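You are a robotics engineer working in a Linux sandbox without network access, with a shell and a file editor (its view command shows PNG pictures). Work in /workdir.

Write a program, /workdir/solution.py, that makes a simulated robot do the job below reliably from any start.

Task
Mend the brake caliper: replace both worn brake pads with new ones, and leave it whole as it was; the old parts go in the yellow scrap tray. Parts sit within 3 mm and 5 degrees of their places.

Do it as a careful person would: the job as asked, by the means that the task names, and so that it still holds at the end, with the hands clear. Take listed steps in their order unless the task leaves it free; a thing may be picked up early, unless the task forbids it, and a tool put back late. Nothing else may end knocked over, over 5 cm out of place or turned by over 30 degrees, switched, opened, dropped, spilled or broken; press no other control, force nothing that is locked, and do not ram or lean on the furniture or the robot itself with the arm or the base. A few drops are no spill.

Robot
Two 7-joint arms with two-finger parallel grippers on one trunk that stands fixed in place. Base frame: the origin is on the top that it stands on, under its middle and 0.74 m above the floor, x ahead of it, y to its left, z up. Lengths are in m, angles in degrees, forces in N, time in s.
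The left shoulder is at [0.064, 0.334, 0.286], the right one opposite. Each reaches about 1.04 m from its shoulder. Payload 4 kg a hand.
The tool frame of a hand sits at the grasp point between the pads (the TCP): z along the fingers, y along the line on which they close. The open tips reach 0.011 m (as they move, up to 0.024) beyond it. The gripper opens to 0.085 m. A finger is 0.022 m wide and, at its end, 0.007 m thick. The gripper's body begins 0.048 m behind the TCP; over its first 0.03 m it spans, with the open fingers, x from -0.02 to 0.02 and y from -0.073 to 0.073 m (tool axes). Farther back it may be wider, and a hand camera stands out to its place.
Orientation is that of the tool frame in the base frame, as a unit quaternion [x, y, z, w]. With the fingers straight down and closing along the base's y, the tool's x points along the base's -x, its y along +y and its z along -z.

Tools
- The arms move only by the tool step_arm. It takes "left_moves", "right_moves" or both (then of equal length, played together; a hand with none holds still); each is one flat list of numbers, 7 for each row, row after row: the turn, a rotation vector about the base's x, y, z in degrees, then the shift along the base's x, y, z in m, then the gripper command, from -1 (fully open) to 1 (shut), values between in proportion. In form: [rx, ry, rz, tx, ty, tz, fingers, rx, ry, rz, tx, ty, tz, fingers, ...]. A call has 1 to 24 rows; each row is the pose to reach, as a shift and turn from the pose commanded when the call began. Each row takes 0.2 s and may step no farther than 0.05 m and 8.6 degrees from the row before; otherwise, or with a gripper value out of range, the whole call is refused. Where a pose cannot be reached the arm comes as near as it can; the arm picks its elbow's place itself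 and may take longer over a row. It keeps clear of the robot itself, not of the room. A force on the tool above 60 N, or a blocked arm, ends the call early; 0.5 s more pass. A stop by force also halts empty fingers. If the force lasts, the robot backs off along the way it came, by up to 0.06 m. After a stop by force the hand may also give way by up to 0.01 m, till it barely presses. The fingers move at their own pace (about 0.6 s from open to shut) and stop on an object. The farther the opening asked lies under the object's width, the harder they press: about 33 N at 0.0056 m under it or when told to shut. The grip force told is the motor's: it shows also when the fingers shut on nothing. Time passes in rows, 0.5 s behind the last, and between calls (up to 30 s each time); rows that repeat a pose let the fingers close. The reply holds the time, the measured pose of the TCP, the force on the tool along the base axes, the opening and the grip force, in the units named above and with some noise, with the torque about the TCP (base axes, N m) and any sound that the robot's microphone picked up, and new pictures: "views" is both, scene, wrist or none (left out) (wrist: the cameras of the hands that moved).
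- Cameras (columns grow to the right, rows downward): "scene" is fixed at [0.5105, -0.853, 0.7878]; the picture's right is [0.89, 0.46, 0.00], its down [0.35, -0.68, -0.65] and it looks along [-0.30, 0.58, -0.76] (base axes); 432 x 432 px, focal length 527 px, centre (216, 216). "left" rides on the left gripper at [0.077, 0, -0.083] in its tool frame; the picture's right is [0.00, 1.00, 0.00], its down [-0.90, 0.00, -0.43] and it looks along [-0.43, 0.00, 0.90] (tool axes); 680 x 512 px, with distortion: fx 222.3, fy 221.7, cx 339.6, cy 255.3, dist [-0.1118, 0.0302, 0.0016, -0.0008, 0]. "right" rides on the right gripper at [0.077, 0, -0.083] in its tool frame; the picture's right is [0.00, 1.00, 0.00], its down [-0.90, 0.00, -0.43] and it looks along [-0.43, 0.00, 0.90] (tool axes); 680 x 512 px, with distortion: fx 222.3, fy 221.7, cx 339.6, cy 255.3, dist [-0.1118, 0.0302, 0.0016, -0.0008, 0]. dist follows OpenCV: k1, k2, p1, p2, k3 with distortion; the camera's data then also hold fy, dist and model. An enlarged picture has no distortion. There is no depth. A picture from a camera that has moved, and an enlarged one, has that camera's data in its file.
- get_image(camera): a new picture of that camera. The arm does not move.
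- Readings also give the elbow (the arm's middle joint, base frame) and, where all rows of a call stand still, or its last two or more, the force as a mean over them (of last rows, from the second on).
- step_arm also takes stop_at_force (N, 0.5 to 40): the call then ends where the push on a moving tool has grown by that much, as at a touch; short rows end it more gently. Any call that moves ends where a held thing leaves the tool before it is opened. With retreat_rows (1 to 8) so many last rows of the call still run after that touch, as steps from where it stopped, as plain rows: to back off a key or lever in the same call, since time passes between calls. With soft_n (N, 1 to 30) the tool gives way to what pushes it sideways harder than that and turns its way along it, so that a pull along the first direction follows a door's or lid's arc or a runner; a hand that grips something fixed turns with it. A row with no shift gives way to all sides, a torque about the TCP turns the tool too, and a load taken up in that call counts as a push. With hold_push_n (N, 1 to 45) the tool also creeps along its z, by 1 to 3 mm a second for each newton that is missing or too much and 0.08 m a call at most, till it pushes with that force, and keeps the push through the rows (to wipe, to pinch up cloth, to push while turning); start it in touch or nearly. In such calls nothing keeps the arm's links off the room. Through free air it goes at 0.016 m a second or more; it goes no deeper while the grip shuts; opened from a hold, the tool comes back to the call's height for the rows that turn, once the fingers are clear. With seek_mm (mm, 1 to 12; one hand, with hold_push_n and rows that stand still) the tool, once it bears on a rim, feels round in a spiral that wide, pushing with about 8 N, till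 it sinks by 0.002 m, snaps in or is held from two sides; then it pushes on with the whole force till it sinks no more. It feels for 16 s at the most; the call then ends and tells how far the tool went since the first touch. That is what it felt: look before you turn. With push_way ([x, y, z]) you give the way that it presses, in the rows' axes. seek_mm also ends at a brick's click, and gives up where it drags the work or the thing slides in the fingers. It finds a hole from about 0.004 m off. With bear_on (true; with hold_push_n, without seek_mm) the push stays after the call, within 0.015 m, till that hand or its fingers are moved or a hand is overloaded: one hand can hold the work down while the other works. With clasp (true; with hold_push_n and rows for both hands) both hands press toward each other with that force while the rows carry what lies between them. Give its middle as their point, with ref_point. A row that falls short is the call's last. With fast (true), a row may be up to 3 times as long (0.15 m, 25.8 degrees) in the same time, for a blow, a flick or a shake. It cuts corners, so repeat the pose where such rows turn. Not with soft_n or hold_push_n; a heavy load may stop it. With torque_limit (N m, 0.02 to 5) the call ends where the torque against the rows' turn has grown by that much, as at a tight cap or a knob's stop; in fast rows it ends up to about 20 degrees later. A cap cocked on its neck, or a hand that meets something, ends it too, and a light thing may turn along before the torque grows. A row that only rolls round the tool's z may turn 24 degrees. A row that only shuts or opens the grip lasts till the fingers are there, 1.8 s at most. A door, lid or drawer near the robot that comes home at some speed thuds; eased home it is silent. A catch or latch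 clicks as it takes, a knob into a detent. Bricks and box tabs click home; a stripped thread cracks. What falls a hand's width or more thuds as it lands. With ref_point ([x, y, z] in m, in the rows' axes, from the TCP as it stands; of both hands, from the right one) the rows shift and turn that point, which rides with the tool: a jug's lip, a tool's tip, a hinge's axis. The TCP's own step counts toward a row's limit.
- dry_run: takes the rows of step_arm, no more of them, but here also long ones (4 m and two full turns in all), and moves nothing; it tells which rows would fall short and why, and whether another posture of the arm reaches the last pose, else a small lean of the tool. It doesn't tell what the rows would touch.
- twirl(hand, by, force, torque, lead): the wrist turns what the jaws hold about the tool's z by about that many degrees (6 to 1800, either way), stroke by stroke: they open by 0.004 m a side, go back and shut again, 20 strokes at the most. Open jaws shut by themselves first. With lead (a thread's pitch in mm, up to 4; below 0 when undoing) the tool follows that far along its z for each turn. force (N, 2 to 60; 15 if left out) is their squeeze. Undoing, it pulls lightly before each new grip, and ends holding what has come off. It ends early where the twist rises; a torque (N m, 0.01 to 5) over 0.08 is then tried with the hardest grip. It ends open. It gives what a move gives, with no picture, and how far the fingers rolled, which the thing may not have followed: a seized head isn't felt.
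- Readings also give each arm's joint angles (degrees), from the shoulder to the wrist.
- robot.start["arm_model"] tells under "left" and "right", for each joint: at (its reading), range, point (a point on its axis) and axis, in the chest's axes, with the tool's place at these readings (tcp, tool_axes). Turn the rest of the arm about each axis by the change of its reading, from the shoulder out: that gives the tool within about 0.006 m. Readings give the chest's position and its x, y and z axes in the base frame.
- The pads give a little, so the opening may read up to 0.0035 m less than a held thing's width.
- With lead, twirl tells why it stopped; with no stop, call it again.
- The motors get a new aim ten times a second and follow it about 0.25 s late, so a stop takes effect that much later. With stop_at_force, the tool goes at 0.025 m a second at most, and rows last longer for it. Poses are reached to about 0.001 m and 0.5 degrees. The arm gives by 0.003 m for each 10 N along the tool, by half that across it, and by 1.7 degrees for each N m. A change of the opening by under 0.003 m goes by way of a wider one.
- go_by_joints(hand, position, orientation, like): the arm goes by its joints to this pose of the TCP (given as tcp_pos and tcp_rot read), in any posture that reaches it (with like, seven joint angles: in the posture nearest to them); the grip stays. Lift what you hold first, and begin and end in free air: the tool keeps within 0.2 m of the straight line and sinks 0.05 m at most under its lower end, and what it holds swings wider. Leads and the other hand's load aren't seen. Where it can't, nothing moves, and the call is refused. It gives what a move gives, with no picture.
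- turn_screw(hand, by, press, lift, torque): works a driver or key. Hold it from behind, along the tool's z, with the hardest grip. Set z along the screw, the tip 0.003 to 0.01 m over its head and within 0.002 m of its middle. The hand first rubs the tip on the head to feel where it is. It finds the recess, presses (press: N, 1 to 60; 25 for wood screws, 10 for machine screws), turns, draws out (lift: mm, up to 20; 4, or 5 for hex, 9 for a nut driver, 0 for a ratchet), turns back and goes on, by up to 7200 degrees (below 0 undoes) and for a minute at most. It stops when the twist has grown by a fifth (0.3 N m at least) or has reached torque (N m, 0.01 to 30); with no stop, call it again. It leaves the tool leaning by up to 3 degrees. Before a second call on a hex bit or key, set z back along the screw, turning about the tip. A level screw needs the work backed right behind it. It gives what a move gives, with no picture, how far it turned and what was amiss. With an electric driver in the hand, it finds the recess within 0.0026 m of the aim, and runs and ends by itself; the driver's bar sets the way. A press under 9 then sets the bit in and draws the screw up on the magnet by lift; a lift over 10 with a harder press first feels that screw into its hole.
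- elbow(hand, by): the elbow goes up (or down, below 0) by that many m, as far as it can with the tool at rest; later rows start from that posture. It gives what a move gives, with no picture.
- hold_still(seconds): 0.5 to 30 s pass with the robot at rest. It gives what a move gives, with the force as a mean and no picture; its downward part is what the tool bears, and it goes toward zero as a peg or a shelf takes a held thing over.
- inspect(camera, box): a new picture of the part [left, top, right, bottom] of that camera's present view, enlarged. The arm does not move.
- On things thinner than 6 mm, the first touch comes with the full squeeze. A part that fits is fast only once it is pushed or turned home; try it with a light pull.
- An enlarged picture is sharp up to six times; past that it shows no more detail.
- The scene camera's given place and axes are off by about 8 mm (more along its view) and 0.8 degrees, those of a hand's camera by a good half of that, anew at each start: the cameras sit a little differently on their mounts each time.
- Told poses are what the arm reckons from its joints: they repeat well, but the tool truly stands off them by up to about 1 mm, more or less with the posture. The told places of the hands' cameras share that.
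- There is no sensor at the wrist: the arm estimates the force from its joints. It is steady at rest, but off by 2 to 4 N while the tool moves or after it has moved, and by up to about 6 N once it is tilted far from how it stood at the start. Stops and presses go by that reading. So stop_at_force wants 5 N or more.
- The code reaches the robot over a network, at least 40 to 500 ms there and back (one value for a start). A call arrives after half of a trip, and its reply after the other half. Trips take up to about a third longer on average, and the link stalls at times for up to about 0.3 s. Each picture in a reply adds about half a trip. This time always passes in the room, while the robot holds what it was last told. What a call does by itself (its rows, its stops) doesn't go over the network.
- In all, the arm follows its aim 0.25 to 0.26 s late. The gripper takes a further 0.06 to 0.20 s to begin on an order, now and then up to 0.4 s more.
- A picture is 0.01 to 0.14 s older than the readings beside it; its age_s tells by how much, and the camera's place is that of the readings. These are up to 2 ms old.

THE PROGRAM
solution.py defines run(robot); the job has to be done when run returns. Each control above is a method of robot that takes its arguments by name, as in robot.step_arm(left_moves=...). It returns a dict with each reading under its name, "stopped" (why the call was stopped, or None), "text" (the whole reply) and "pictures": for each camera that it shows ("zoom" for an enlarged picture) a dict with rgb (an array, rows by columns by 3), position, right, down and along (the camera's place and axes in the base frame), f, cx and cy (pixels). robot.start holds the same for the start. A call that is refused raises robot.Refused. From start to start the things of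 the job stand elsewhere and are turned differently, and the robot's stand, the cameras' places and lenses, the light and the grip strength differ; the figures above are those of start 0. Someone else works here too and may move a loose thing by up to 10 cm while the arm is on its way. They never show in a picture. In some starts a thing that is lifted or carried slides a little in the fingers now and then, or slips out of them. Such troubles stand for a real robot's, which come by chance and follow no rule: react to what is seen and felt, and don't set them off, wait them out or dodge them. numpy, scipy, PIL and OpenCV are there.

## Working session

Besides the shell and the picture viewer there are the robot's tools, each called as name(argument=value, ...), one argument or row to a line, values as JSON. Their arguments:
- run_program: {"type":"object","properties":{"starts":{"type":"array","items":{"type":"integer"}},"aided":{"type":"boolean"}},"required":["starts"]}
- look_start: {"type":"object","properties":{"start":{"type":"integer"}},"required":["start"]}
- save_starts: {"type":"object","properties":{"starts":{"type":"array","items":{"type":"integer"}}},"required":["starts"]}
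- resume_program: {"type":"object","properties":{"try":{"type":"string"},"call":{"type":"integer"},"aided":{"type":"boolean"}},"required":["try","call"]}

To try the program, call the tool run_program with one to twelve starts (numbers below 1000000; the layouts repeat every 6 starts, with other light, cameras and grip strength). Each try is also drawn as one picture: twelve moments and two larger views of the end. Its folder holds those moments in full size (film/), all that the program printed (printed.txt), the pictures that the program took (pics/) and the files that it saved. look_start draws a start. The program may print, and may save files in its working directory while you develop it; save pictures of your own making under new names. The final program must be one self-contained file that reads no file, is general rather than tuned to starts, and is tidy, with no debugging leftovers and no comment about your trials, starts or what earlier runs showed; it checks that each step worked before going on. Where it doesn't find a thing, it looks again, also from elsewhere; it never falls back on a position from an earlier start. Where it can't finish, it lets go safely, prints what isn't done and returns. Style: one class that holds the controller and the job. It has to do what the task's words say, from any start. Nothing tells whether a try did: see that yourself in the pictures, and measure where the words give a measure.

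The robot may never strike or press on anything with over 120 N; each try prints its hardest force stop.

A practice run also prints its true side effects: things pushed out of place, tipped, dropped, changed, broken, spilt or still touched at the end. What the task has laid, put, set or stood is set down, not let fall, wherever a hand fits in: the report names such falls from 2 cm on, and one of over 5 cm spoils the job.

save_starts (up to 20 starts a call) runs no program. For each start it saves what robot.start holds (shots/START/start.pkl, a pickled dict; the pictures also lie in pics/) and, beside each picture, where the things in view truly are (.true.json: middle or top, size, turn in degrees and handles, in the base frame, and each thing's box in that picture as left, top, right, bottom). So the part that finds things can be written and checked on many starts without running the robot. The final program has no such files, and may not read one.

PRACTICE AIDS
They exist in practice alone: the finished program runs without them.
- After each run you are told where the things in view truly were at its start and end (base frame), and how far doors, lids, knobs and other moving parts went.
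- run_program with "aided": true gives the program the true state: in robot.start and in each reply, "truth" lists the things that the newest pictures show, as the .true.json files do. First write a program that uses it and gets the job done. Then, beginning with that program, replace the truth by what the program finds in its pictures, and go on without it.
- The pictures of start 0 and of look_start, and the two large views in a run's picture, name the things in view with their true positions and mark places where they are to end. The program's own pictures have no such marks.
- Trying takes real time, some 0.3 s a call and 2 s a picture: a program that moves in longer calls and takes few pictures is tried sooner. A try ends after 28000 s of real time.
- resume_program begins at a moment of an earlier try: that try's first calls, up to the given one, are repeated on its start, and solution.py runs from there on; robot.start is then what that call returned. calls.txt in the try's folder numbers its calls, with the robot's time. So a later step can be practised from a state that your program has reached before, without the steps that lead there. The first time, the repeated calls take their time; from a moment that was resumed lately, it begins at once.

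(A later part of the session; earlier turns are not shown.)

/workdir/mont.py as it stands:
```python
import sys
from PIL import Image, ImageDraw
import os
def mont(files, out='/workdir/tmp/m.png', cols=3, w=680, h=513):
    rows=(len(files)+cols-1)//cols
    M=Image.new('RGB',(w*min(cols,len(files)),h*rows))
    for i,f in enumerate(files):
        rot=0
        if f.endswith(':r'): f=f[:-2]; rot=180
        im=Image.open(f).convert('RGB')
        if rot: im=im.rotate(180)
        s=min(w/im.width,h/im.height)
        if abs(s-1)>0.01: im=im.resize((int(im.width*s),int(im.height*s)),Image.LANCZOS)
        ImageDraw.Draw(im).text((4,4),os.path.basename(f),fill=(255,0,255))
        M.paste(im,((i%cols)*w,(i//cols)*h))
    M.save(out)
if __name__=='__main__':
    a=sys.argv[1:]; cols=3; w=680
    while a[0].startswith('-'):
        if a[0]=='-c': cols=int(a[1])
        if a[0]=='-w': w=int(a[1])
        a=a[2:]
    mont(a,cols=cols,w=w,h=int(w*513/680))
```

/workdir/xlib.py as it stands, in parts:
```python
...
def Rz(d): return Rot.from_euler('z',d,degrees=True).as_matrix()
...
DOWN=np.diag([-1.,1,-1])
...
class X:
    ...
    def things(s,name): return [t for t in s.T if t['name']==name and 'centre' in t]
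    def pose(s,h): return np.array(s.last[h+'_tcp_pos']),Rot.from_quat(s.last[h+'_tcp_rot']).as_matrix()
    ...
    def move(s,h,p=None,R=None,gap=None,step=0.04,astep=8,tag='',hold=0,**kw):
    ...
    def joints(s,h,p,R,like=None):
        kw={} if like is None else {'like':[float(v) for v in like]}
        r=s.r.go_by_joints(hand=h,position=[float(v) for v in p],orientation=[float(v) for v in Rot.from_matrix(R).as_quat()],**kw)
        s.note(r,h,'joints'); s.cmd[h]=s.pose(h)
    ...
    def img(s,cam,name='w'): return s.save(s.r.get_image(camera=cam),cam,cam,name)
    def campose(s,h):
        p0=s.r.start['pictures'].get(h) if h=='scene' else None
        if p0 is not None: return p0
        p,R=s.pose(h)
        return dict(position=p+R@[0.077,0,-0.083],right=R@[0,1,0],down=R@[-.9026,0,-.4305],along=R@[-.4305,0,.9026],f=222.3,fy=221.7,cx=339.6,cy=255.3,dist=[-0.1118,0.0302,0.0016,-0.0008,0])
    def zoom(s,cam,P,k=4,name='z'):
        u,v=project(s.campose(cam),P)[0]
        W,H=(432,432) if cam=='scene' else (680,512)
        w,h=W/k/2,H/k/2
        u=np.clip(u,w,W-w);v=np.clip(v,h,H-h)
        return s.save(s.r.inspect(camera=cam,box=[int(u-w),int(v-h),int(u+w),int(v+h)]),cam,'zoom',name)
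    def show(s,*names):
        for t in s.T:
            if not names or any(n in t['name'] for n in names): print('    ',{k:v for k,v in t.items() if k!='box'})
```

```bash
cd /workdir; head -24 runs/004_start3/printed.txt | cut -c1-260; D=runs/004_start3/d; ls $D; python3 mont.py $D/01_z.png $D/03_z.png $D/06_z.png $D/07_z.png $D/08_z.png $D/10_z.png
```

```text
 t=2.7 right p=[0.3496, -0.2999, 0.4199] F=[-1.2, -0.5, 2.2] T=[0.11, -0.13, -0.19] gap=0.0851 gf=0.1 q=[20, -4, 13, 89, 1, 94, 173]  
 t=8.0 left p=[0.3204, 0.2118, 0.2202] F=[-0.8, 0.1, -1.4] T=[-0.02, -0.23, -0.1] gap=0.0851 gf=0.0 q=[94, 38, 109, 122, -37, 76, -139]  
 t=10.3 left p=[0.3197, 0.2122, 0.1605] F=[-1.2, 0.1, 0.9] T=[-0.04, -0.37, -0.13] gap=0.0551 gf=0.1 q=[88, 41, 99, 129, -45, 67, -133]  
 t=13.5 left p=[0.3196, 0.2105, 0.133] F=[-1.7, 0.4, 0.3] T=[-0.09, -0.24, -0.06] gap=0.0551 gf=0.0 q=[84, 43, 93, 132, -50, 63, -131]  
grip t=14.8 left p=[0.3199, 0.211, 0.1333] F=[-1.9, 1.6, 0.7] T=[-0.05, -0.33, -0.12] gap=0.036 gf=22.9 q=[84, 43, 94, 132, -50, 63, -131]  
lift t=16.7 left p=[0.3202, 0.2103, 0.1349] F=[-2.1, 0.8, 0.1] T=[-0.05, -0.34, -0.24] gap=0.036 gf=22.4 q=[85, 43, 94, 131, -49, 63, -131]  {'heard': 'pop'}
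lift t=18.2 left p=[0.32, 0.2105, 0.137] F=[-2.0, 1.3, -0.2] T=[-0.09, -0.33, -0.25] gap=0.036 gf=22.6 q=[85, 42, 94, 131, -49, 63, -131]  
lift t=19.6 left p=[0.32, 0.2104, 0.1387] F=[-2.4, 0.4, -0.7] T=[-0.08, -0.37, -0.23] gap=0.036 gf=22.7 q=[85, 42, 94, 131, -49, 64, -131]  
lift t=21.1 left p=[0.3199, 0.2106, 0.1408] F=[-2.0, 0.6, -0.4] T=[-0.2, -0.36, -0.24] gap=0.036 gf=22.8 q=[86, 42, 95, 131, -48, 64, -132]  
lift t=22.5 left p=[0.3201, 0.2105, 0.1446] F=[-1.6, 0.2, -1.5] T=[-0.12, -0.27, -0.23] gap=0.036 gf=22.7 q=[86, 42, 96, 130, -48, 64, -132]  
lift t=24.1 left p=[0.3198, 0.2103, 0.1501] F=[-0.7, -0.1, -1.7] T=[-0.06, -0.18, -0.21] gap=0.036 gf=23.1 q=[87, 42, 97, 130, -47, 65, -133]  
lift t=26.0 left p=[0.3196, 0.2102, 0.1603] F=[-1.6, 0.6, -1.4] T=[-0.17, -0.31, -0.3] gap=0.036 gf=23.1 q=[88, 41, 98, 129, -45, 66, -134]  
 t=27.0 left p=[0.3194, 0.2103, 0.18] F=[-1.2, -0.3, -1.2] T=[-0.07, -0.12, -0.25] gap=0.036 gf=22.7 q=[90, 40, 102, 127, -42, 69, -136]  
     {'name': 'brake caliper', 'centre': [0.32, 0.211, 0.056], 'size': [0.16, 0.12, 0.112], 'yaw': 169.0, 'tilt': 0, 'foot_top_z': [0.0, 0.112]}
     {'name': 'pad pin', 'centre': [0.344, 0.218, 0.098], 'size': [0.012, 0.012, 0.072], 'yaw': 169.0, 'tilt': 90, 'foot_top_z': [0.091, 0.104]}
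     {'name': 'pad pin', 'centre': [0.302, 0.226, 0.098], 'size': [0.012, 0.012, 0.072], 'yaw': 169.0, 'tilt': 90, 'foot_top_z': [0.091, 0.104]}
     {'name': 'dust cover', 'centre': [0.32, 0.21, 0.163], 'size': [0.079, 0.036, 0.02], 'yaw': 169.0, 'tilt': 0, 'foot_top_z': [0.153, 0.173]}
     {'name': 'worn brake pad', 'centre': [0.319, 0.203, 0.09], 'size': [0.065, 0.005, 0.06], 'yaw': 169.0, 'tilt': 0, 'foot_top_z': [0.06, 0.12]}
     {'name': 'worn brake pad', 'centre': [0.322, 0.22, 0.09], 'size': [0.065, 0.005, 0.06], 'yaw': -11.0, 'tilt': 0, 'foot_top_z': [0.06, 0.12]}
     {'name': 'brake caliper leaflet', 'centre': [0.319, -0.088, 0.133], 'size': [0.42, 0.193, 0.265], 'yaw': 174.0, 'tilt': 0, 'foot_top_z': [0.0, 0.265]}
 t=29.3 left p=[0.4478, 0.1853, 0.1794] F=[-1.8, -0.3, -1.5] T=[-0.16, -0.38, -0.09] gap=0.036 gf=22.6 q=[69, 47, 85, 106, -48, 76, -140]  
 t=30.7 left p=[0.5096, 0.2448, 0.18] F=[-1.6, -0.3, -0.8] T=[-0.09, -0.39, -0.06] gap=0.0 gf=17.7 q=[54, 48, 80, 97, -49, 78, -135]  {'heard': 'thud'}
 t=31.8 left p=[0.5097, 0.2442, 0.1795] F=[-1.9, -0.5, -1.0] T=[0.09, -0.4, -0.09] gap=0.0 gf=17.8 q=[54, 48, 80, 97, -49, 78, -135] stopped in row 1 (left hand): the held thing left the tool; the commanded pose is now the measured one {'stopped in row 1 (left
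down t=37.4 left p=[0.5103, 0.2453, 0.0839] F=[-0.3, -1.4, -0.3] T=[0.22, -0.17, 0.1] gap=0.0 gf=17.7 q=[51, 56, 72, 103, -58, 68, -129]  
00_w.pkl
00_w.png
01_z.pkl
01_z.png
02_z.pkl
02_z.png
03_z.pkl
03_z.png
04_w.pkl
04_w.png
05_w.pkl
05_w.png
06_z.pkl
06_z.png
07_z.pkl
07_z.png
08_z.pkl
08_z.png
09_z.pkl
09_z.png
10_z.pkl
10_z.png
11_z.pkl
11_z.png
12_z.pkl
12_z.png
```

View /workdir/tmp/m.png

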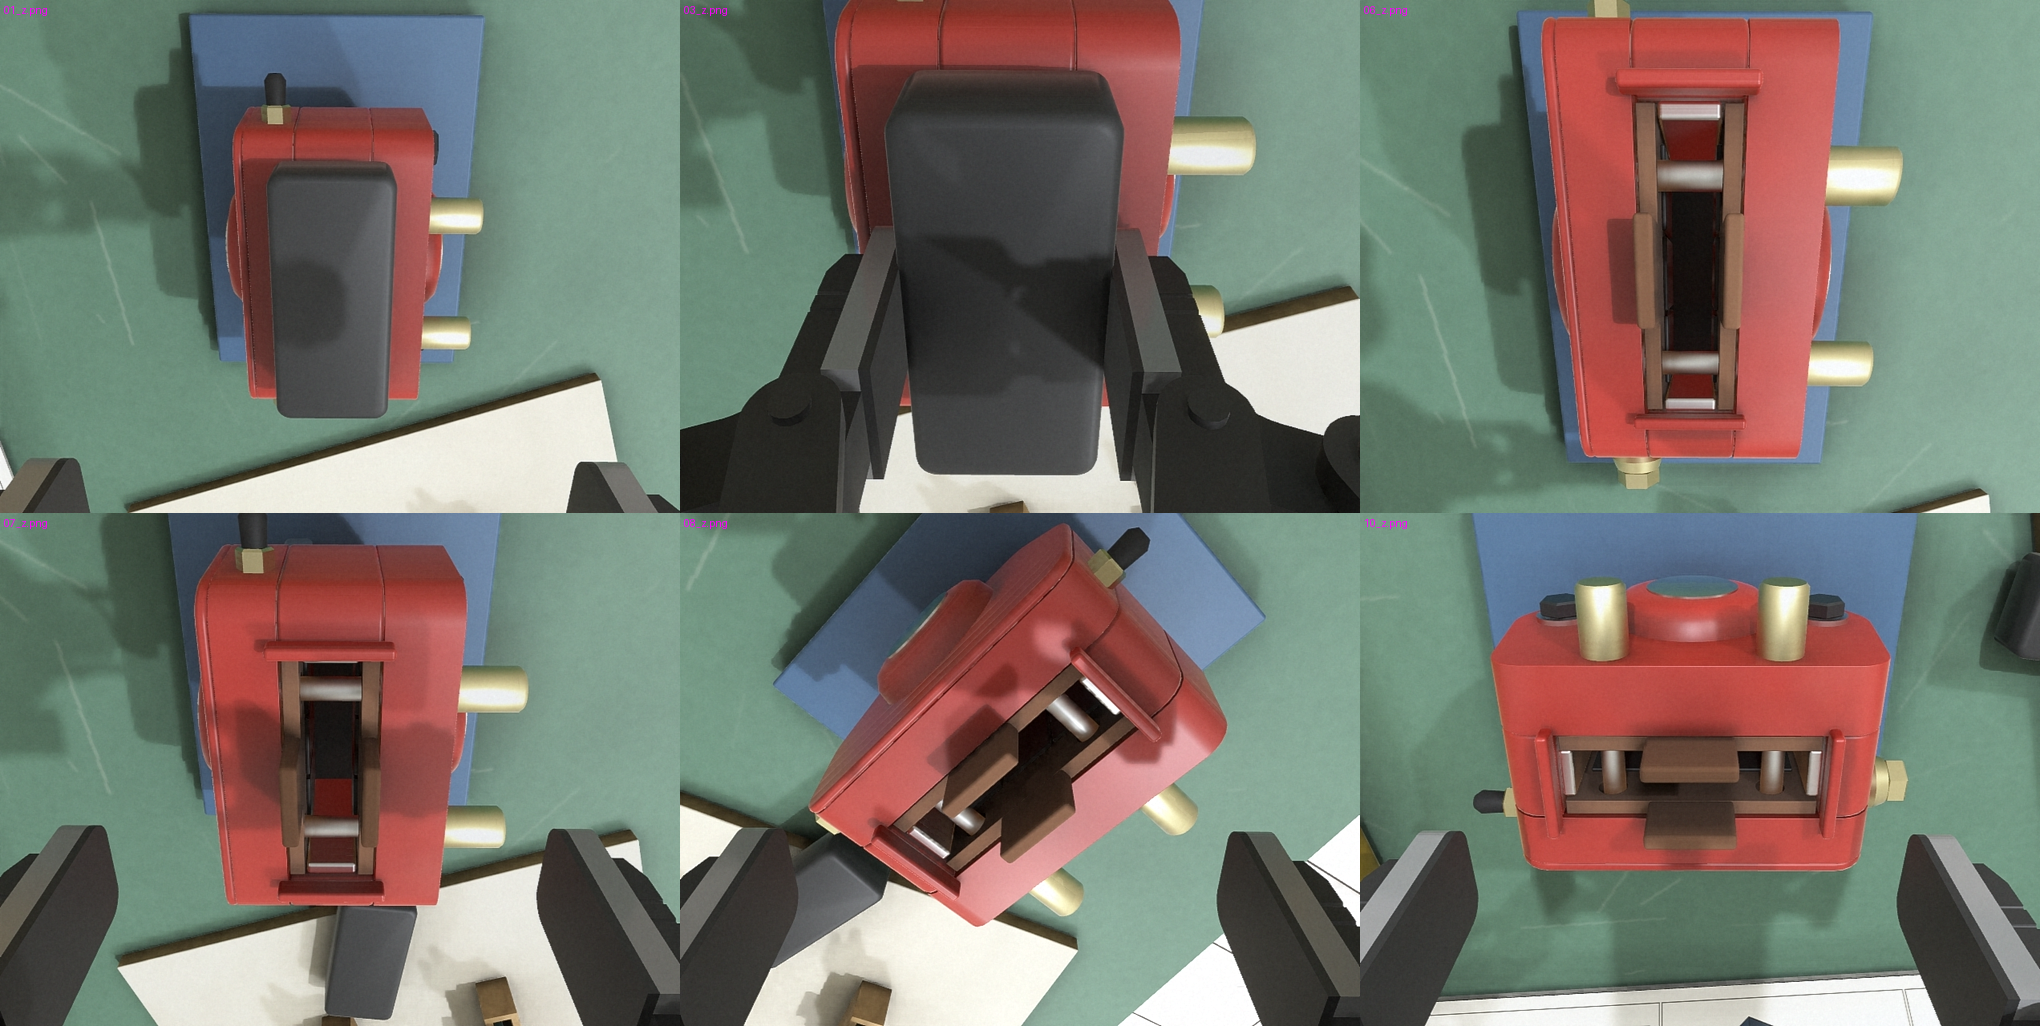

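View /workdir/runs/004_start3/film.png

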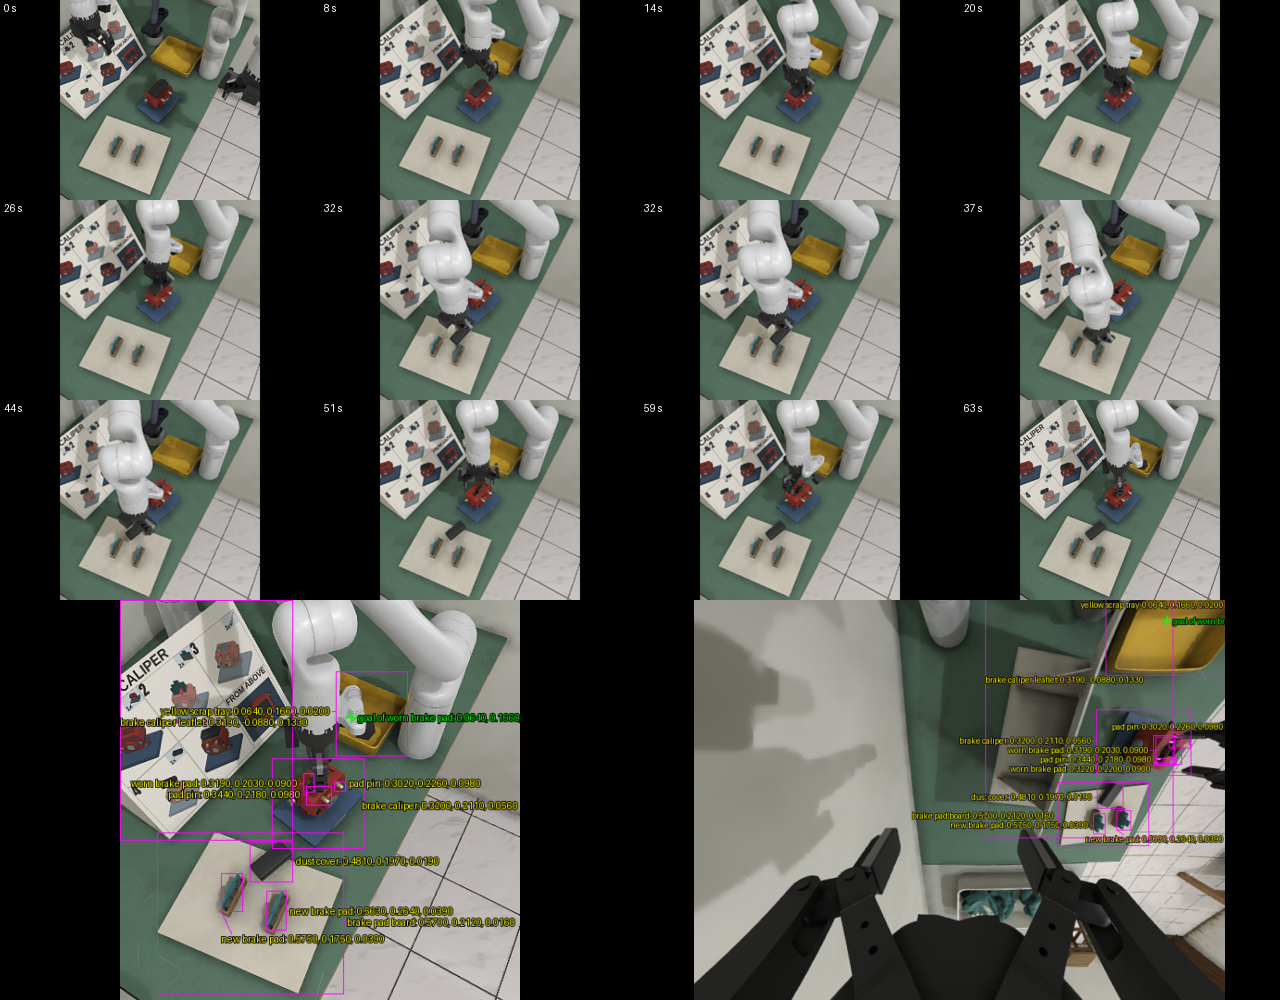

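```bash
cd /workdir; cat > solution.py <<'EOF'
import sys; sys.path.insert(0,'/workdir')
from xlib import *
def run(robot):
    x=X(robot); h='left'
    C=np.array([0.3203,0.2112,0]); Rc=Rz(169)
    L=lambda *v: C+Rc@np.array(v)
    R0=Rc@Rz(180)@DOWN
    R=Rz(-90)@R0
    x.move(h,L(0.021,-0.043,0.17),R,gap=0.026)
    for sx in (1,-1):
        x.move(h,L(sx*0.021,-0.043,0.16),R,gap=0.026)
        x.move(h,L(sx*0.021,-0.043,0.116),R,step=0.01,stop_at_force=8)
        x.move(h,gap=0,tag='grip')
        x.zoom(h,L(sx*0.021,-0.03,0.1),3)
        for d in (0.001,0.002,0.004,0.008,0.02,0.039):
            x.move(h,L(sx*0.021,-0.043-d,0.116),step=0.005,tag='pull',hold=2)
        x.move(h,gap=0.026)
        x.move(h,L(sx*0.021,-0.043-d,0.16))
        x.zoom(h,L(0,-0.03,0.1),2.2); x.show('pin','worn')
    x.move(h,L(0,-0.009,0.17),R0,gap=0.012)
    x.zoom(h,L(0,-0.03,0.1),2.2); x.show('pin','worn')
    x.zoom('scene',L(0,-0.02,0.08),5)
    for sy in (-1,1):
        x.move(h,L(0,sy*0.009,0.17),R0,gap=0.012)
        x.move(h,L(0,sy*0.009,0.134),R0,step=0.01,stop_at_force=8)
        x.zoom(h,L(0,0,0.11),3)
        x.move(h,gap=0,tag='grip')
        for d in (0.002,0.005,0.02,0.06):
            x.move(h,L(0,sy*0.009,0.134+d),step=0.008,tag='lift',hold=2)
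        x.zoom(h,L(0,0,0.15),2.5); x.show('pin','worn')
        x.zoom('scene',L(0,0,0.15),6)
        x.move(h,L(0,-0.12,0.2))
        x.move(h,L(-0.05*sy,-0.125,0.1))
        x.move(h,L(-0.05*sy,-0.125,0.06),step=0.004,stop_at_force=6,tag='down')
        x.move(h,gap=0.06)
        x.move(h,L(0,-0.125,0.2))
        x.img(h); x.show('worn')
    x.move(h,L(-0.077,0,0.16),gap=0.085)
    x.zoom(h,L(0,0,0.11),2.5)
    for a in (0,-45,-90,-135,-180):
        x.move(h,L(0,0,0.15),Rz(a)@R0)
        x.zoom(h,L(0,0,0.105),2.7)
    x.show('pin','worn')
EOF
```

```text
(no output)
```

resume_program(
  try="004_start3",
  call=39,
  aided=true,
)

```text
start 3: the program crashed; ended at 105 s after 29 calls; force stops 0; side effects: none; picture: runs/005_start3/film.png
truly, at the start (base frame, m): brake caliper middle [0.32, 0.211, 0.056], turned 169.0 degrees; new brake pad middle [0.559, 0.261, 0.039], turned -171.0 degrees; new brake pad middle [0.572, 0.172, 0.039], turned -171.0 degrees; pad pin middle [0.344, 0.218, 0.098], turned 169.0 degrees; pad pin middle [0.302, 0.226, 0.098], turned 169.0 degrees; dust cover middle [0.32, 0.211, 0.116], turned 169.0 degrees; yellow scrap tray top [0.064, 0.166, 0.004], turned 178.0 degrees; brake caliper leaflet middle [0.319, -0.088, 0.133], turned 174.0 degrees; brake pad board middle [0.567, 0.209, 0.016], turned -171.0 degrees; yellow scrap tray middle [0.064, 0.166, 0.02], turned 178.0 degrees
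truly, at the end (base frame, m): brake caliper middle [0.32, 0.211, 0.056], turned 169.0 degrees; new brake pad middle [0.563, 0.264, 0.039], turned -172.0 degrees; new brake pad middle [0.575, 0.175, 0.039], turned -172.0 degrees; pad pin middle [0.35, 0.257, 0.096], turned 168.0 degrees; pad pin middle [0.309, 0.264, 0.096], turned 168.0 degrees; dust cover middle [0.481, 0.197, 0.019], turned 162.0 degrees; worn brake pad middle [0.319, 0.203, 0.09], turned 169.0 degrees; worn brake pad middle [0.322, 0.22, 0.09], turned -11.0 degrees; yellow scrap tray top [0.064, 0.166, 0.004], turned 178.0 degrees; brake pad board middle [0.57, 0.212, 0.016], turned -172.0 degrees; yellow scrap tray middle [0.064, 0.166, 0.02], turned 178.0 degrees; brake caliper leaflet middle [0.319, -0.088, 0.133], turned 174.0 degrees
left p=[0.3562, 0.2881, 0.1162] F=[-1.0, -1.1, 0.0] T=[0.09, -0.38, -0.21] gap=0.0112 gf=22.8 q=[65, 46, 89, 130, -54, 63, -22]  
 t=99.3 left p=[0.3562, 0.2881, 0.1162] F=[-0.9, -1.1, -0.3] T=[0.1, -0.38, -0.21] gap=0.0264 gf=0.1 q=[64, 46, 89, 130, -54, 63, -22]  
 t=100.5 left p=[0.3561, 0.2879, 0.16] F=[-2.5, -1.5, -2.2] T=[0.15, -0.43, -0.32] gap=0.0264 gf=0.2 q=[70, 42, 97, 127, -46, 68, -28]  
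     {'name': 'pad pin', 'centre': [0.35, 0.257, 0.096], 'size': [0.012, 0.012, 0.072], 'yaw': 168.0, 'tilt': 94, 'foot_top_z': [0.087, 0.106]}
     {'name': 'pad pin', 'centre': [0.309, 0.264, 0.096], 'size': [0.012, 0.012, 0.072], 'yaw': 168.0, 'tilt': 94, 'foot_top_z': [0.087, 0.106]}
     {'name': 'worn brake pad', 'centre': [0.319, 0.203, 0.09], 'size': [0.065, 0.005, 0.06], 'yaw': 169.0, 'tilt': 0, 'foot_top_z': [0.06, 0.12]}
     {'name': 'worn brake pad', 'centre': [0.322, 0.22, 0.09], 'size': [0.065, 0.005, 0.06], 'yaw': -11.0, 'tilt': 0, 'foot_top_z': [0.06, 0.12]}
 t=104.3 left p=[0.3219, 0.2197, 0.1698] F=[-1.2, -0.1, -1.8] T=[0.07, -0.1, -0.25] gap=0.0125 gf=0.1 q=[78, 66, 119, 128, -53, 95, -111]  
     {'name': 'pad pin', 'centre': [0.35, 0.257, 0.096], 'size': [0.012, 0.012, 0.072], 'yaw': 168.0, 'tilt': 94, 'foot_top_z': [0.087, 0.106]}
     {'name': 'pad pin', 'centre': [0.309, 0.264, 0.096], 'size': [0.012, 0.012, 0.072], 'yaw': 168.0, 'tilt': 94, 'foot_top_z': [0.087, 0.106]}
     {'name': 'worn brake pad', 'centre': [0.319, 0.203, 0.09], 'size': [0.065, 0.005, 0.06], 'yaw': 169.0, 'tilt': 0, 'foot_top_z': [0.06, 0.12]}
     {'name': 'worn brake pad', 'centre': [0.322, 0.22, 0.09], 'size': [0.065, 0.005, 0.06], 'yaw': -11.0, 'tilt': 0, 'foot_top_z': [0.06, 0.12]}
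Traceback (most recent call last):
  File "solution.py", line 22, in run
    x.zoom('scene',L(0,-0.02,0.08),5)
    ~~~~~~^^^^^^^^^^^^^^^^^^^^^^^^^^^
  File "/workdir/xlib.py", line 63, in zoom
    u,v=project(s.campose(cam),P)[0]
                ~~~~~~~~~^^^^^
  File "/workdir/xlib.py", line 60, in campose
    p,R=s.pose(h)
        ~~~~~~^^^
  File "/workdir/xlib.py", line 25, in pose
    def pose(s,h): return np.array(s.last[h+'_tcp_pos']),Rot.from_quat(s.last[h+'_tcp_rot']).as_matrix()
                                   ~~~~~~^^^^^^^^^^^^^^
KeyError: 'scene_tcp_pos'
```

```bash
cd /workdir; head -12 runs/005_start3/printed.txt | cut -c1-200; tail -3 runs/005_start3/calls.txt
python3 - <<'EOF'
s=open('/workdir/xlib.py').read()
s=s.replace("""        p0=s.r.start['pictures'].get(h) if h=='scene' else None
        if p0 is not None: return p0
""","""        if h=='scene':
            if not hasattr(s,'sc'): s.sc=s.r.start['pictures'].get(h) or s.r.get_image(camera=h)['pictures'][h]
            return s.sc
""")
open('/workdir/xlib.py','w').write(s)
s=open('/workdir/solution.py').read()
a=s.index("    x.move(h,L(0.021,-0.043,0.17)"); b=s.index("    x.zoom('scene',L(0,-0.02")
s=s[:a]+s[b:]
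s=s.replace("L(0,-0.12,0.2)","L(0,0.13,0.2)").replace("-0.125","0.14")
open('/workdir/solution.py','w').write(s)
EOF
```

```text
 t=64.4 left p=[0.3073, 0.2579, 0.1692] F=[-2.1, -0.6, -1.2] T=[0.2, -0.5, -0.18] gap=0.0261 gf=0.1 q=[84, 41, 106, 132, -42, 68, -33]  
 t=65.5 left p=[0.307, 0.2576, 0.1593] F=[-1.2, -0.1, -1.2] T=[0.12, -0.25, 0.0] gap=0.0261 gf=0.1 q=[83, 42, 104, 133, -44, 67, -32]  
 t=68.1 left p=[0.3075, 0.2577, 0.1158] F=[-1.3, -1.0, -0.5] T=[0.11, -0.29, 0.1] gap=0.0261 gf=0.1 q=[76, 44, 95, 137, -52, 61, -26]  
grip t=69.5 left p=[0.3075, 0.2575, 0.1157] F=[-1.0, -1.1, -1.1] T=[0.07, -0.35, 0.05] gap=0.0112 gf=22.9 q=[77, 44, 95, 137, -52, 61, -26]  
pull t=71.5 left p=[0.3075, 0.2576, 0.1157] F=[-0.8, -1.2, -1.2] T=[0.03, -0.35, 0.04] gap=0.0112 gf=23.0 q=[77, 44, 95, 137, -52, 61, -26]  
pull t=72.9 left p=[0.308, 0.2589, 0.1155] F=[-1.8, -1.2, -0.6] T=[0.1, -0.45, 0.0] gap=0.0112 gf=22.6 q=[76, 44, 95, 137, -52, 61, -26]  
pull t=74.3 left p=[0.3086, 0.2609, 0.1157] F=[-1.7, -1.5, 0.3] T=[0.18, -0.48, -0.06] gap=0.0112 gf=22.8 q=[76, 44, 94, 137, -52, 61, -26]  
pull t=75.8 left p=[0.3088, 0.2645, 0.1156] F=[-1.4, -1.6, 0.7] T=[0.18, -0.46, -0.14] gap=0.0112 gf=22.5 q=[75, 44, 94, 137, -52, 60, -25]  
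pull t=77.6 left p=[0.3114, 0.2771, 0.1155] F=[-0.9, -0.8, -0.4] T=[0.21, -0.39, -0.09] gap=0.0112 gf=22.5 q=[72, 43, 94, 138, -52, 59, -23]  
pull t=79.7 left p=[0.3149, 0.2955, 0.1154] F=[-1.2, 0.7, -1.2] T=[-0.21, -0.48, -0.14] gap=0.0112 gf=22.9 q=[68, 42, 93, 138, -52, 59, -19]  
 t=80.9 left p=[0.3149, 0.2955, 0.1154] F=[-1.1, 0.6, -1.4] T=[-0.21, -0.46, -0.13] gap=0.0264 gf=0.1 q=[68, 42, 93, 138, -52, 59, -19]  
 t=82.2 left p=[0.3144, 0.2955, 0.1601] F=[-1.5, -1.6, -0.5] T=[0.28, -0.38, -0.24] gap=0.0261 gf=0.0 q=[75, 39, 103, 133, -43, 64, -26]  
66 100.9 s inspect
67 104.3 s step_arm
68 104.6 s inspect
```

resume_program(
  try="005_start3",
  call=68,
  aided=true,
)

```text
start 3: the program ran to its end; ended at 168 s after 46 calls; force stops 0; side effects: none; picture: runs/006_start3/film.png
truly, at the start (base frame, m): brake caliper middle [0.32, 0.211, 0.056], turned 169.0 degrees; new brake pad middle [0.559, 0.261, 0.039], turned -171.0 degrees; new brake pad middle [0.572, 0.172, 0.039], turned -171.0 degrees; pad pin middle [0.344, 0.218, 0.098], turned 169.0 degrees; pad pin middle [0.302, 0.226, 0.098], turned 169.0 degrees; dust cover middle [0.32, 0.211, 0.116], turned 169.0 degrees; yellow scrap tray top [0.064, 0.166, 0.004], turned 178.0 degrees; brake caliper leaflet middle [0.319, -0.088, 0.133], turned 174.0 degrees; brake pad board middle [0.567, 0.209, 0.016], turned -171.0 degrees; yellow scrap tray middle [0.064, 0.166, 0.02], turned 178.0 degrees
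truly, at the end (base frame, m): brake caliper middle [0.32, 0.211, 0.056], turned 169.0 degrees; new brake pad middle [0.563, 0.264, 0.039], turned -172.0 degrees; new brake pad middle [0.575, 0.175, 0.039], turned -172.0 degrees; pad pin middle [0.35, 0.257, 0.096], turned 168.0 degrees; pad pin middle [0.309, 0.264, 0.096], turned 168.0 degrees; dust cover middle [0.481, 0.197, 0.019], turned 162.0 degrees; worn brake pad middle [0.348, 0.091, 0.003], turned 169.0 degrees; worn brake pad middle [0.245, 0.084, 0.03], turned -11.0 degrees; yellow scrap tray top [0.064, 0.166, 0.004], turned 178.0 degrees; brake pad board middle [0.57, 0.212, 0.016], turned -172.0 degrees; yellow scrap tray middle [0.064, 0.166, 0.02], turned 178.0 degrees; brake caliper leaflet middle [0.319, -0.088, 0.133], turned 174.0 degrees
=19.3 q=[92, 54, 82, 116, -59, 68, -153]  
down t=150.3 left p=[0.3418, 0.0637, 0.0737] F=[-2.3, -1.7, 0.1] T=[0.21, -0.32, -0.01] gap=0.004 gf=19.9 q=[90, 56, 78, 118, -62, 66, -151] stopped in row 8 (left hand): the force on the tool changed by as much as was asked; the commanded pose now lies on the row's line, as far along as the tool got {'stopped in row 8 (left hand)': "the force on the tool changed by as much as was asked; the commanded pose now lies on the row's line, as far along as the tool got"}
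 t=151.9 left p=[0.3419, 0.0639, 0.0736] F=[-1.9, -1.1, -0.2] T=[0.16, -0.37, -0.02] gap=0.0601 gf=0.0 q=[90, 56, 78, 118, -63, 66, -151]  
 t=153.6 left p=[0.2937, 0.0744, 0.1997] F=[-1.3, 0.2, -1.4] T=[0.03, -0.34, -0.19] gap=0.0601 gf=0.1 q=[106, 44, 98, 115, -45, 77, -162]  
     {'name': 'worn brake pad', 'centre': [0.348, 0.091, 0.003], 'size': [0.065, 0.005, 0.06], 'yaw': 169.0, 'tilt': 90, 'foot_top_z': [0.0, 0.005]}
     {'name': 'worn brake pad', 'centre': [0.245, 0.084, 0.03], 'size': [0.065, 0.005, 0.06], 'yaw': -11.0, 'tilt': 0, 'foot_top_z': [0.0, 0.06]}
 t=155.9 left p=[0.3964, 0.1979, 0.16] F=[-2.2, -1.1, 0.3] T=[0.13, -0.55, -0.05] gap=0.0851 gf=0.0 q=[75, 42, 85, 116, -46, 68, -139]  
 t=157.7 left p=[0.3194, 0.2115, 0.15] F=[-2.4, -0.5, -0.1] T=[0.19, -0.53, -0.11] gap=0.0851 gf=0.2 q=[87, 37, 93, 130, -44, 61, -137]  
 t=160.2 left p=[0.3207, 0.2114, 0.1496] F=[-1.3, -0.4, -0.1] T=[-0.03, -0.24, -0.18] gap=0.0851 gf=0.0 q=[85, 27, 82, 130, -35, 51, -104]  
 t=162.8 left p=[0.3204, 0.2114, 0.1495] F=[-1.9, 0.2, -0.5] T=[-0.11, -0.45, -0.12] gap=0.0851 gf=0.2 q=[78, 19, 68, 130, -25, 46, -72]  
 t=165.3 left p=[0.321, 0.2117, 0.1495] F=[-2.4, -1.6, -0.6] T=[0.18, -0.4, -0.12] gap=0.0851 gf=0.1 q=[69, 15, 55, 129, -18, 43, -36]  
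 t=167.8 left p=[0.3207, 0.2114, 0.1496] F=[-1.1, -0.7, -1.9] T=[0.03, -0.24, -0.19] gap=0.0851 gf=0.0 q=[60, 13, 42, 129, -13, 42, 2]  
     {'name': 'pad pin', 'centre': [0.35, 0.257, 0.096], 'size': [0.012, 0.012, 0.072], 'yaw': 168.0, 'tilt': 94, 'foot_top_z': [0.086, 0.106]}
     {'name': 'pad pin', 'centre': [0.309, 0.264, 0.096], 'size': [0.012, 0.012, 0.072], 'yaw': 168.0, 'tilt': 94, 'foot_top_z': [0.087, 0.106]}
     {'name': 'worn brake pad', 'centre': [0.348, 0.091, 0.003], 'size': [0.065, 0.005, 0.06], 'yaw': 169.0, 'tilt': 90, 'foot_top_z': [0.0, 0.005]}
     {'name': 'worn brake pad', 'centre': [0.245, 0.084, 0.03], 'size': [0.065, 0.005, 0.06], 'yaw': -11.0, 'tilt': 0, 'foot_top_z': [0.0, 0.06]}
```

```bash
cd /workdir; head -12 runs/006_start3/printed.txt | cut -c1-160; D=runs/006_start3/d; ls $D | grep png | tr '\n' ' '; python3 mont.py $D/00_z.png $D/01_z.png $D/02_z.png $D/03_z.png $D/09_z.png $D/12_z.png
```

```text
 t=106.8 left p=[0.3219, 0.22, 0.17] F=[-1.2, -0.1, -1.6] T=[0.01, -0.2, -0.19] gap=0.0125 gf=0.1 q=[78, 66, 119, 128, -53, 96, -111]  
 t=109.3 left p=[0.322, 0.2204, 0.1386] F=[-1.0, 0.5, 0.6] T=[-0.1, -0.34, -0.04] gap=0.0119 gf=0.1 q=[77, 68, 115, 131, -57, 93, -109] stopped in row 4 (left h
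grip t=111.3 left p=[0.3218, 0.2204, 0.1386] F=[-1.9, 0.1, 0.2] T=[0.01, -0.38, -0.08] gap=0.004 gf=19.7 q=[77, 68, 115, 131, -57, 93, -109]  
lift t=112.7 left p=[0.3221, 0.2199, 0.1385] F=[-3.8, 0.8, 8.8] T=[0.05, -0.22, -0.1] gap=0.004 gf=19.8 q=[77, 68, 115, 131, -57, 93, -109]  
lift t=114.2 left p=[0.3222, 0.2199, 0.1385] F=[-1.4, -0.1, 0.5] T=[0.04, -0.28, -0.09] gap=0.004 gf=19.5 q=[77, 68, 115, 131, -57, 93, -109]  
lift t=115.8 left p=[0.3219, 0.22, 0.1534] F=[-1.0, -0.8, -1.5] T=[0.11, -0.24, -0.22] gap=0.004 gf=19.7 q=[78, 67, 117, 130, -55, 94, -110]  
lift t=118.2 left p=[0.3217, 0.2199, 0.194] F=[-1.0, -1.4, -1.1] T=[0.18, -0.18, -0.17] gap=0.004 gf=20.1 q=[79, 63, 122, 126, -50, 97, -113]  
     {'name': 'pad pin', 'centre': [0.35, 0.257, 0.096], 'size': [0.012, 0.012, 0.072], 'yaw': 168.0, 'tilt': 94, 'foot_top_z': [0.087, 0.106]}
     {'name': 'pad pin', 'centre': [0.309, 0.264, 0.096], 'size': [0.012, 0.012, 0.072], 'yaw': 168.0, 'tilt': 94, 'foot_top_z': [0.087, 0.106]}
     {'name': 'worn brake pad', 'centre': [0.319, 0.203, 0.09], 'size': [0.065, 0.005, 0.06], 'yaw': 169.0, 'tilt': 0, 'foot_top_z': [0.06, 0.12]}
     {'name': 'worn brake pad', 'centre': [0.322, 0.219, 0.145], 'size': [0.065, 0.005, 0.06], 'yaw': -11.0, 'tilt': 0, 'foot_top_z': [0.115, 0.175]}
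 t=121.6 left p=[0.2959, 0.0846, 0.1992] F=[-1.3, -0.8, -2.0] T=[0.11, -0.15, -0.05] gap=0.004 gf=19.7 q=[99, 64, 116, 116, -56, 100, -143]  
00_z.png 01_z.png 02_z.png 03_z.png 04_w.png 05_z.png 06_z.png 07_z.png 08_w.png 09_z.png 10_z.png 11_z.png 12_z.png 13_z.png 14_z.png 
```

View /workdir/tmp/m.png

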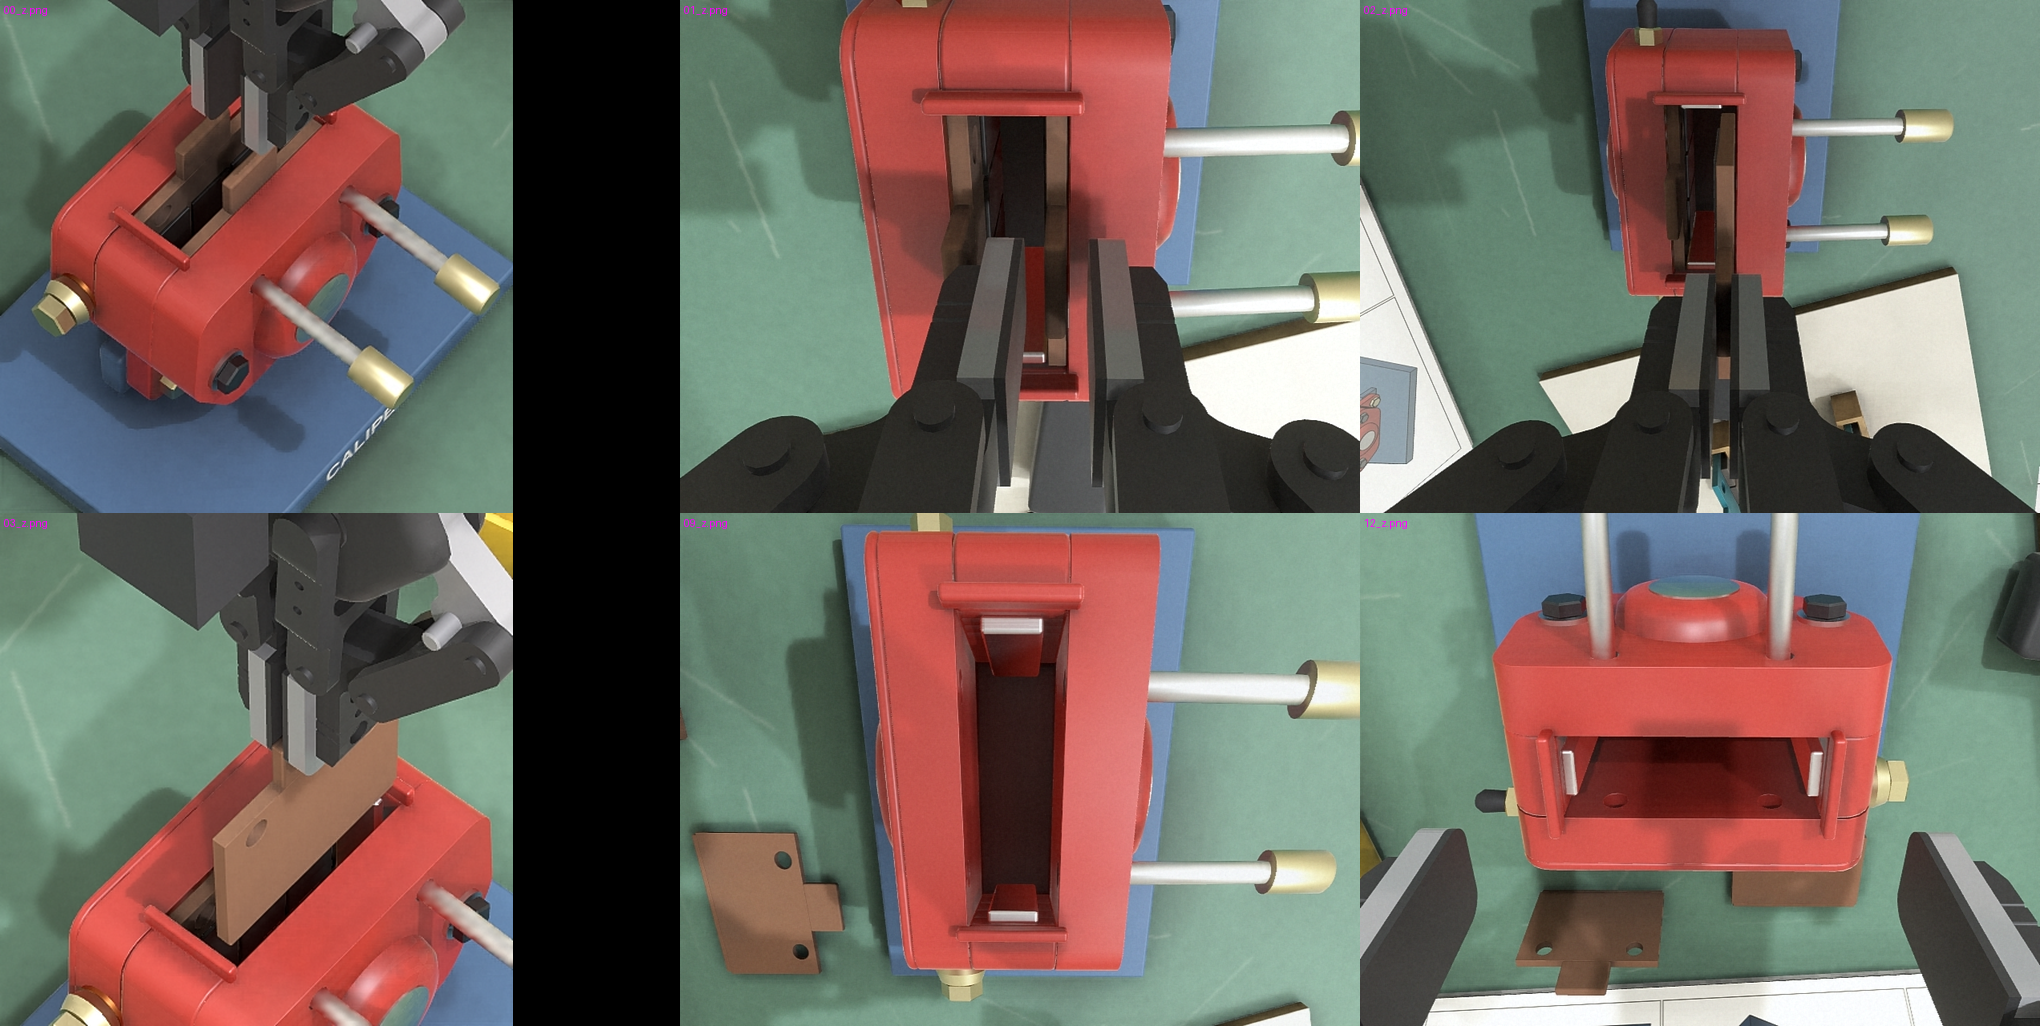

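```bash
cd /workdir
cat > kin.py <<'EOF'
import numpy as np
from scipy.spatial.transform import Rotation as Rot
class Arm:
    def __init__(s,m,chest):
        s.at=np.radians(m['at']); s.rng=np.radians(m['range']); s.P=np.array(m['point'])+chest; s.A=np.array(m['axis']); s.A/=np.linalg.norm(s.A,axis=1)[:,None]
        s.tcp=np.array(m['tcp'])+chest; s.R0=Rot.from_matrix(np.array(m['tool_axes']).T).as_matrix()
    def fk(s,q):
        R=np.eye(3);t=np.zeros(3);P=[];A=[]
        for i in range(7):
            P.append(R@s.P[i]+t);A.append(R@s.A[i])
            r=Rot.from_rotvec(s.A[i]*(q[i]-s.at[i])).as_matrix()
            t=t+R@(s.P[i]-r@s.P[i]);R=R@r
        return R@s.tcp+t,R@s.R0,np.array(P),np.array(A)
    def ik(s,p,R,q):
        q=np.array(q,float)
        for i in range(80):
            p0,R0,P,A=s.fk(q)
            e=np.r_[p-p0,0.3*Rot.from_matrix(R@R0.T).as_rotvec()]
            if np.linalg.norm(e)<1e-5: return q
            J=np.r_[np.cross(A,p0-P).T,0.3*A.T]
            d=J.T@np.linalg.solve(J@J.T+1e-4*np.eye(6),e)
            q+=d*min(1,0.3/np.abs(d).max()); q=(q+np.pi)%(2*np.pi)-np.pi
    def best(s,p,R,n=30):
        rs=np.random.RandomState(0);out=[]
        for i in range(n):
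            q=s.ik(p,R,np.radians([rs.uniform(-120,120),20,rs.uniform(-60,60),90,0,60,rs.uniform(-170,170)]))
            if q is not None and (q>s.rng[:,0]).all() and (q<s.rng[:,1]).all(): out.append((-s.fk(q)[2][3][2]+0.02*abs(q[2])+0.02*abs(q[4]),i,np.degrees(q)))
        return min(out)[2] if out else None
EOF
python3 - <<'EOF'
import pickle,numpy as np
from kin import *
np.set_printoptions(precision=4,suppress=True)
for s in (0,1):
  d=pickle.load(open(f'shots/{s}/start.pkl','rb'))
  for h in ('left','right'):
    a=Arm(d['arm_model'][h],np.array(d['chest position']))
    p,R,P,A=a.fk(np.zeros(7)); 
    if s==0 or h=='left': print(h,p,R.round(3).tolist()); print(np.c_[P,A])
EOF
cat > solution.py <<'EOF'
import sys; sys.path.insert(0,'/workdir')
from xlib import *
from kin import *
def run(robot):
    x=X(robot); h='left'
    arm=Arm(robot.start['arm_model'][h],np.array(robot.start['chest position']))
    def go(p,R):
        q=arm.best(np.array(p),R); print('want',np.round(q)); x.joints(h,p,R,q)
    C=np.array([0.3203,0.2112,0]); Rc=Rz(169)
    L=lambda *v: C+Rc@np.array(v)
    pads=x.things('new brake pad')
    x.move('right',[0.35,-0.3,0.42])
    P=np.array([0.5,0.33,0.3]); v=P-x.campose('scene')['position']; v/=np.linalg.norm(v)
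    z=np.array([0,0,-1.]); z-=v*(z@v); z/=np.linalg.norm(z)
    R=np.c_[np.cross(v,z),v,z]
    for a in (0,90,-90):
        go(P+0.09*z,R@Rz(a)); x.zoom('scene',P,1.7,'hand')
    x.move(h,gap=0.022); x.zoom('scene',P+0.07*z,3.5,'hand')
    go(P+0.09*z,R); x.zoom('scene',P+0.07*z,3.5,'hand')
    x.move(h,gap=0.085)
    R0=Rc@Rz(180)@DOWN
    for a in (0,-90,180,90):
        go(L(0,0,0.18),Rz(a)@R0); x.move(h,L(0,0,0.17)); x.zoom(h,L(0,0,0.11),2,'cal')
    t=pads[0]; Rp=Rz(t['yaw']); B=np.array([*t['centre'][:2],0])
    for a in (90,-90,0):
        go(B+[0,0,0.16],Rp@Rz(a)@DOWN)
        x.move(h,B+[0,0,0.105]); x.zoom(h,B+[0,0,0.04],3,'pad')
    x.move(h,B+[0.05,0,0.15],Rp@Rz(90)@DOWN)
    for g in (0.085,0.06,0.04,0.022,0.0):
        x.move(h,gap=g); x.zoom(h,x.pose(h)[0],2.3,'fing')
    x.move(h,B+[0,0,0.12],gap=0.034)
    x.move(h,B+[0,0,0.0815],step=0.01,stop_at_force=8)
    x.move(h,gap=0,tag='grip'); x.zoom(h,B+[0,0,0.04],3,'held')
    x.move(h,B+[0,0,0.13],step=0.01); x.zoom(h,B+[0,0,0.085],3,'held'); x.show('new')
    x.zoom('scene',B+[0,0,0.06],6,'held')
    x.move(h,B+[0,0,0.13]-0.06*x.pose(h)[1][:,0]); x.zoom(h,B+[0,0,0.03],4,'holder')
EOF
```

```text
left [0.06   0.3285 1.3306] [[-1.0, 0.0, 0.0], [-0.0, -1.0, -0.0], [0.0, -0.0, 1.0]]
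[[ 0.06    0.3299  0.1576  0.      0.     -1.    ]
 [ 0.06    0.3353  0.2859 -0.      1.      0.    ]
 [ 0.0599  0.3417  0.4963 -0.     -0.      1.    ]
 [ 0.06    0.3353  0.7067 -0.0001  1.      0.    ]
 [ 0.06    0.329   0.9152  0.     -0.      1.    ]
 [ 0.06    0.3288  1.0211 -0.      1.     -0.    ]
 [ 0.06    0.3285  1.1885  0.0001 -0.      1.    ]]
right [ 0.0601 -0.3287  1.3306] [[-1.0, 0.0, -0.0], [-0.0, -1.0, 0.0], [-0.0, 0.0, 1.0]]
[[ 0.06   -0.3301  0.1576  0.      0.      1.    ]
 [ 0.06   -0.3355  0.2859  0.0001  1.      0.    ]
 [ 0.06   -0.3418  0.4963  0.0001 -0.0001 -1.    ]
 [ 0.06   -0.3355  0.7067  0.      1.     -0.0001]
 [ 0.06   -0.3291  0.9151 -0.      0.     -1.    ]
 [ 0.0601 -0.329   1.0211 -0.0001  1.     -0.    ]
 [ 0.0601 -0.3288  1.1885  0.     -0.     -1.    ]]
left [0.0599 0.3286 1.3304] [[-1.0, 0.0, -0.0], [-0.0, -1.0, 0.0], [-0.0, 0.0, 1.0]]
[[ 0.06    0.33    0.1575  0.      0.     -1.    ]
 [ 0.0601  0.3354  0.2858  0.      1.      0.    ]
 [ 0.0599  0.3417  0.4962 -0.0001  0.      1.    ]
 [ 0.06    0.3354  0.7066  0.      1.     -0.    ]
 [ 0.06    0.329   0.9149 -0.0001  0.      1.    ]
 [ 0.06    0.3288  1.0209 -0.      1.     -0.0001]
 [ 0.0599  0.3287  1.1883 -0.0001  0.      1.    ]]
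```

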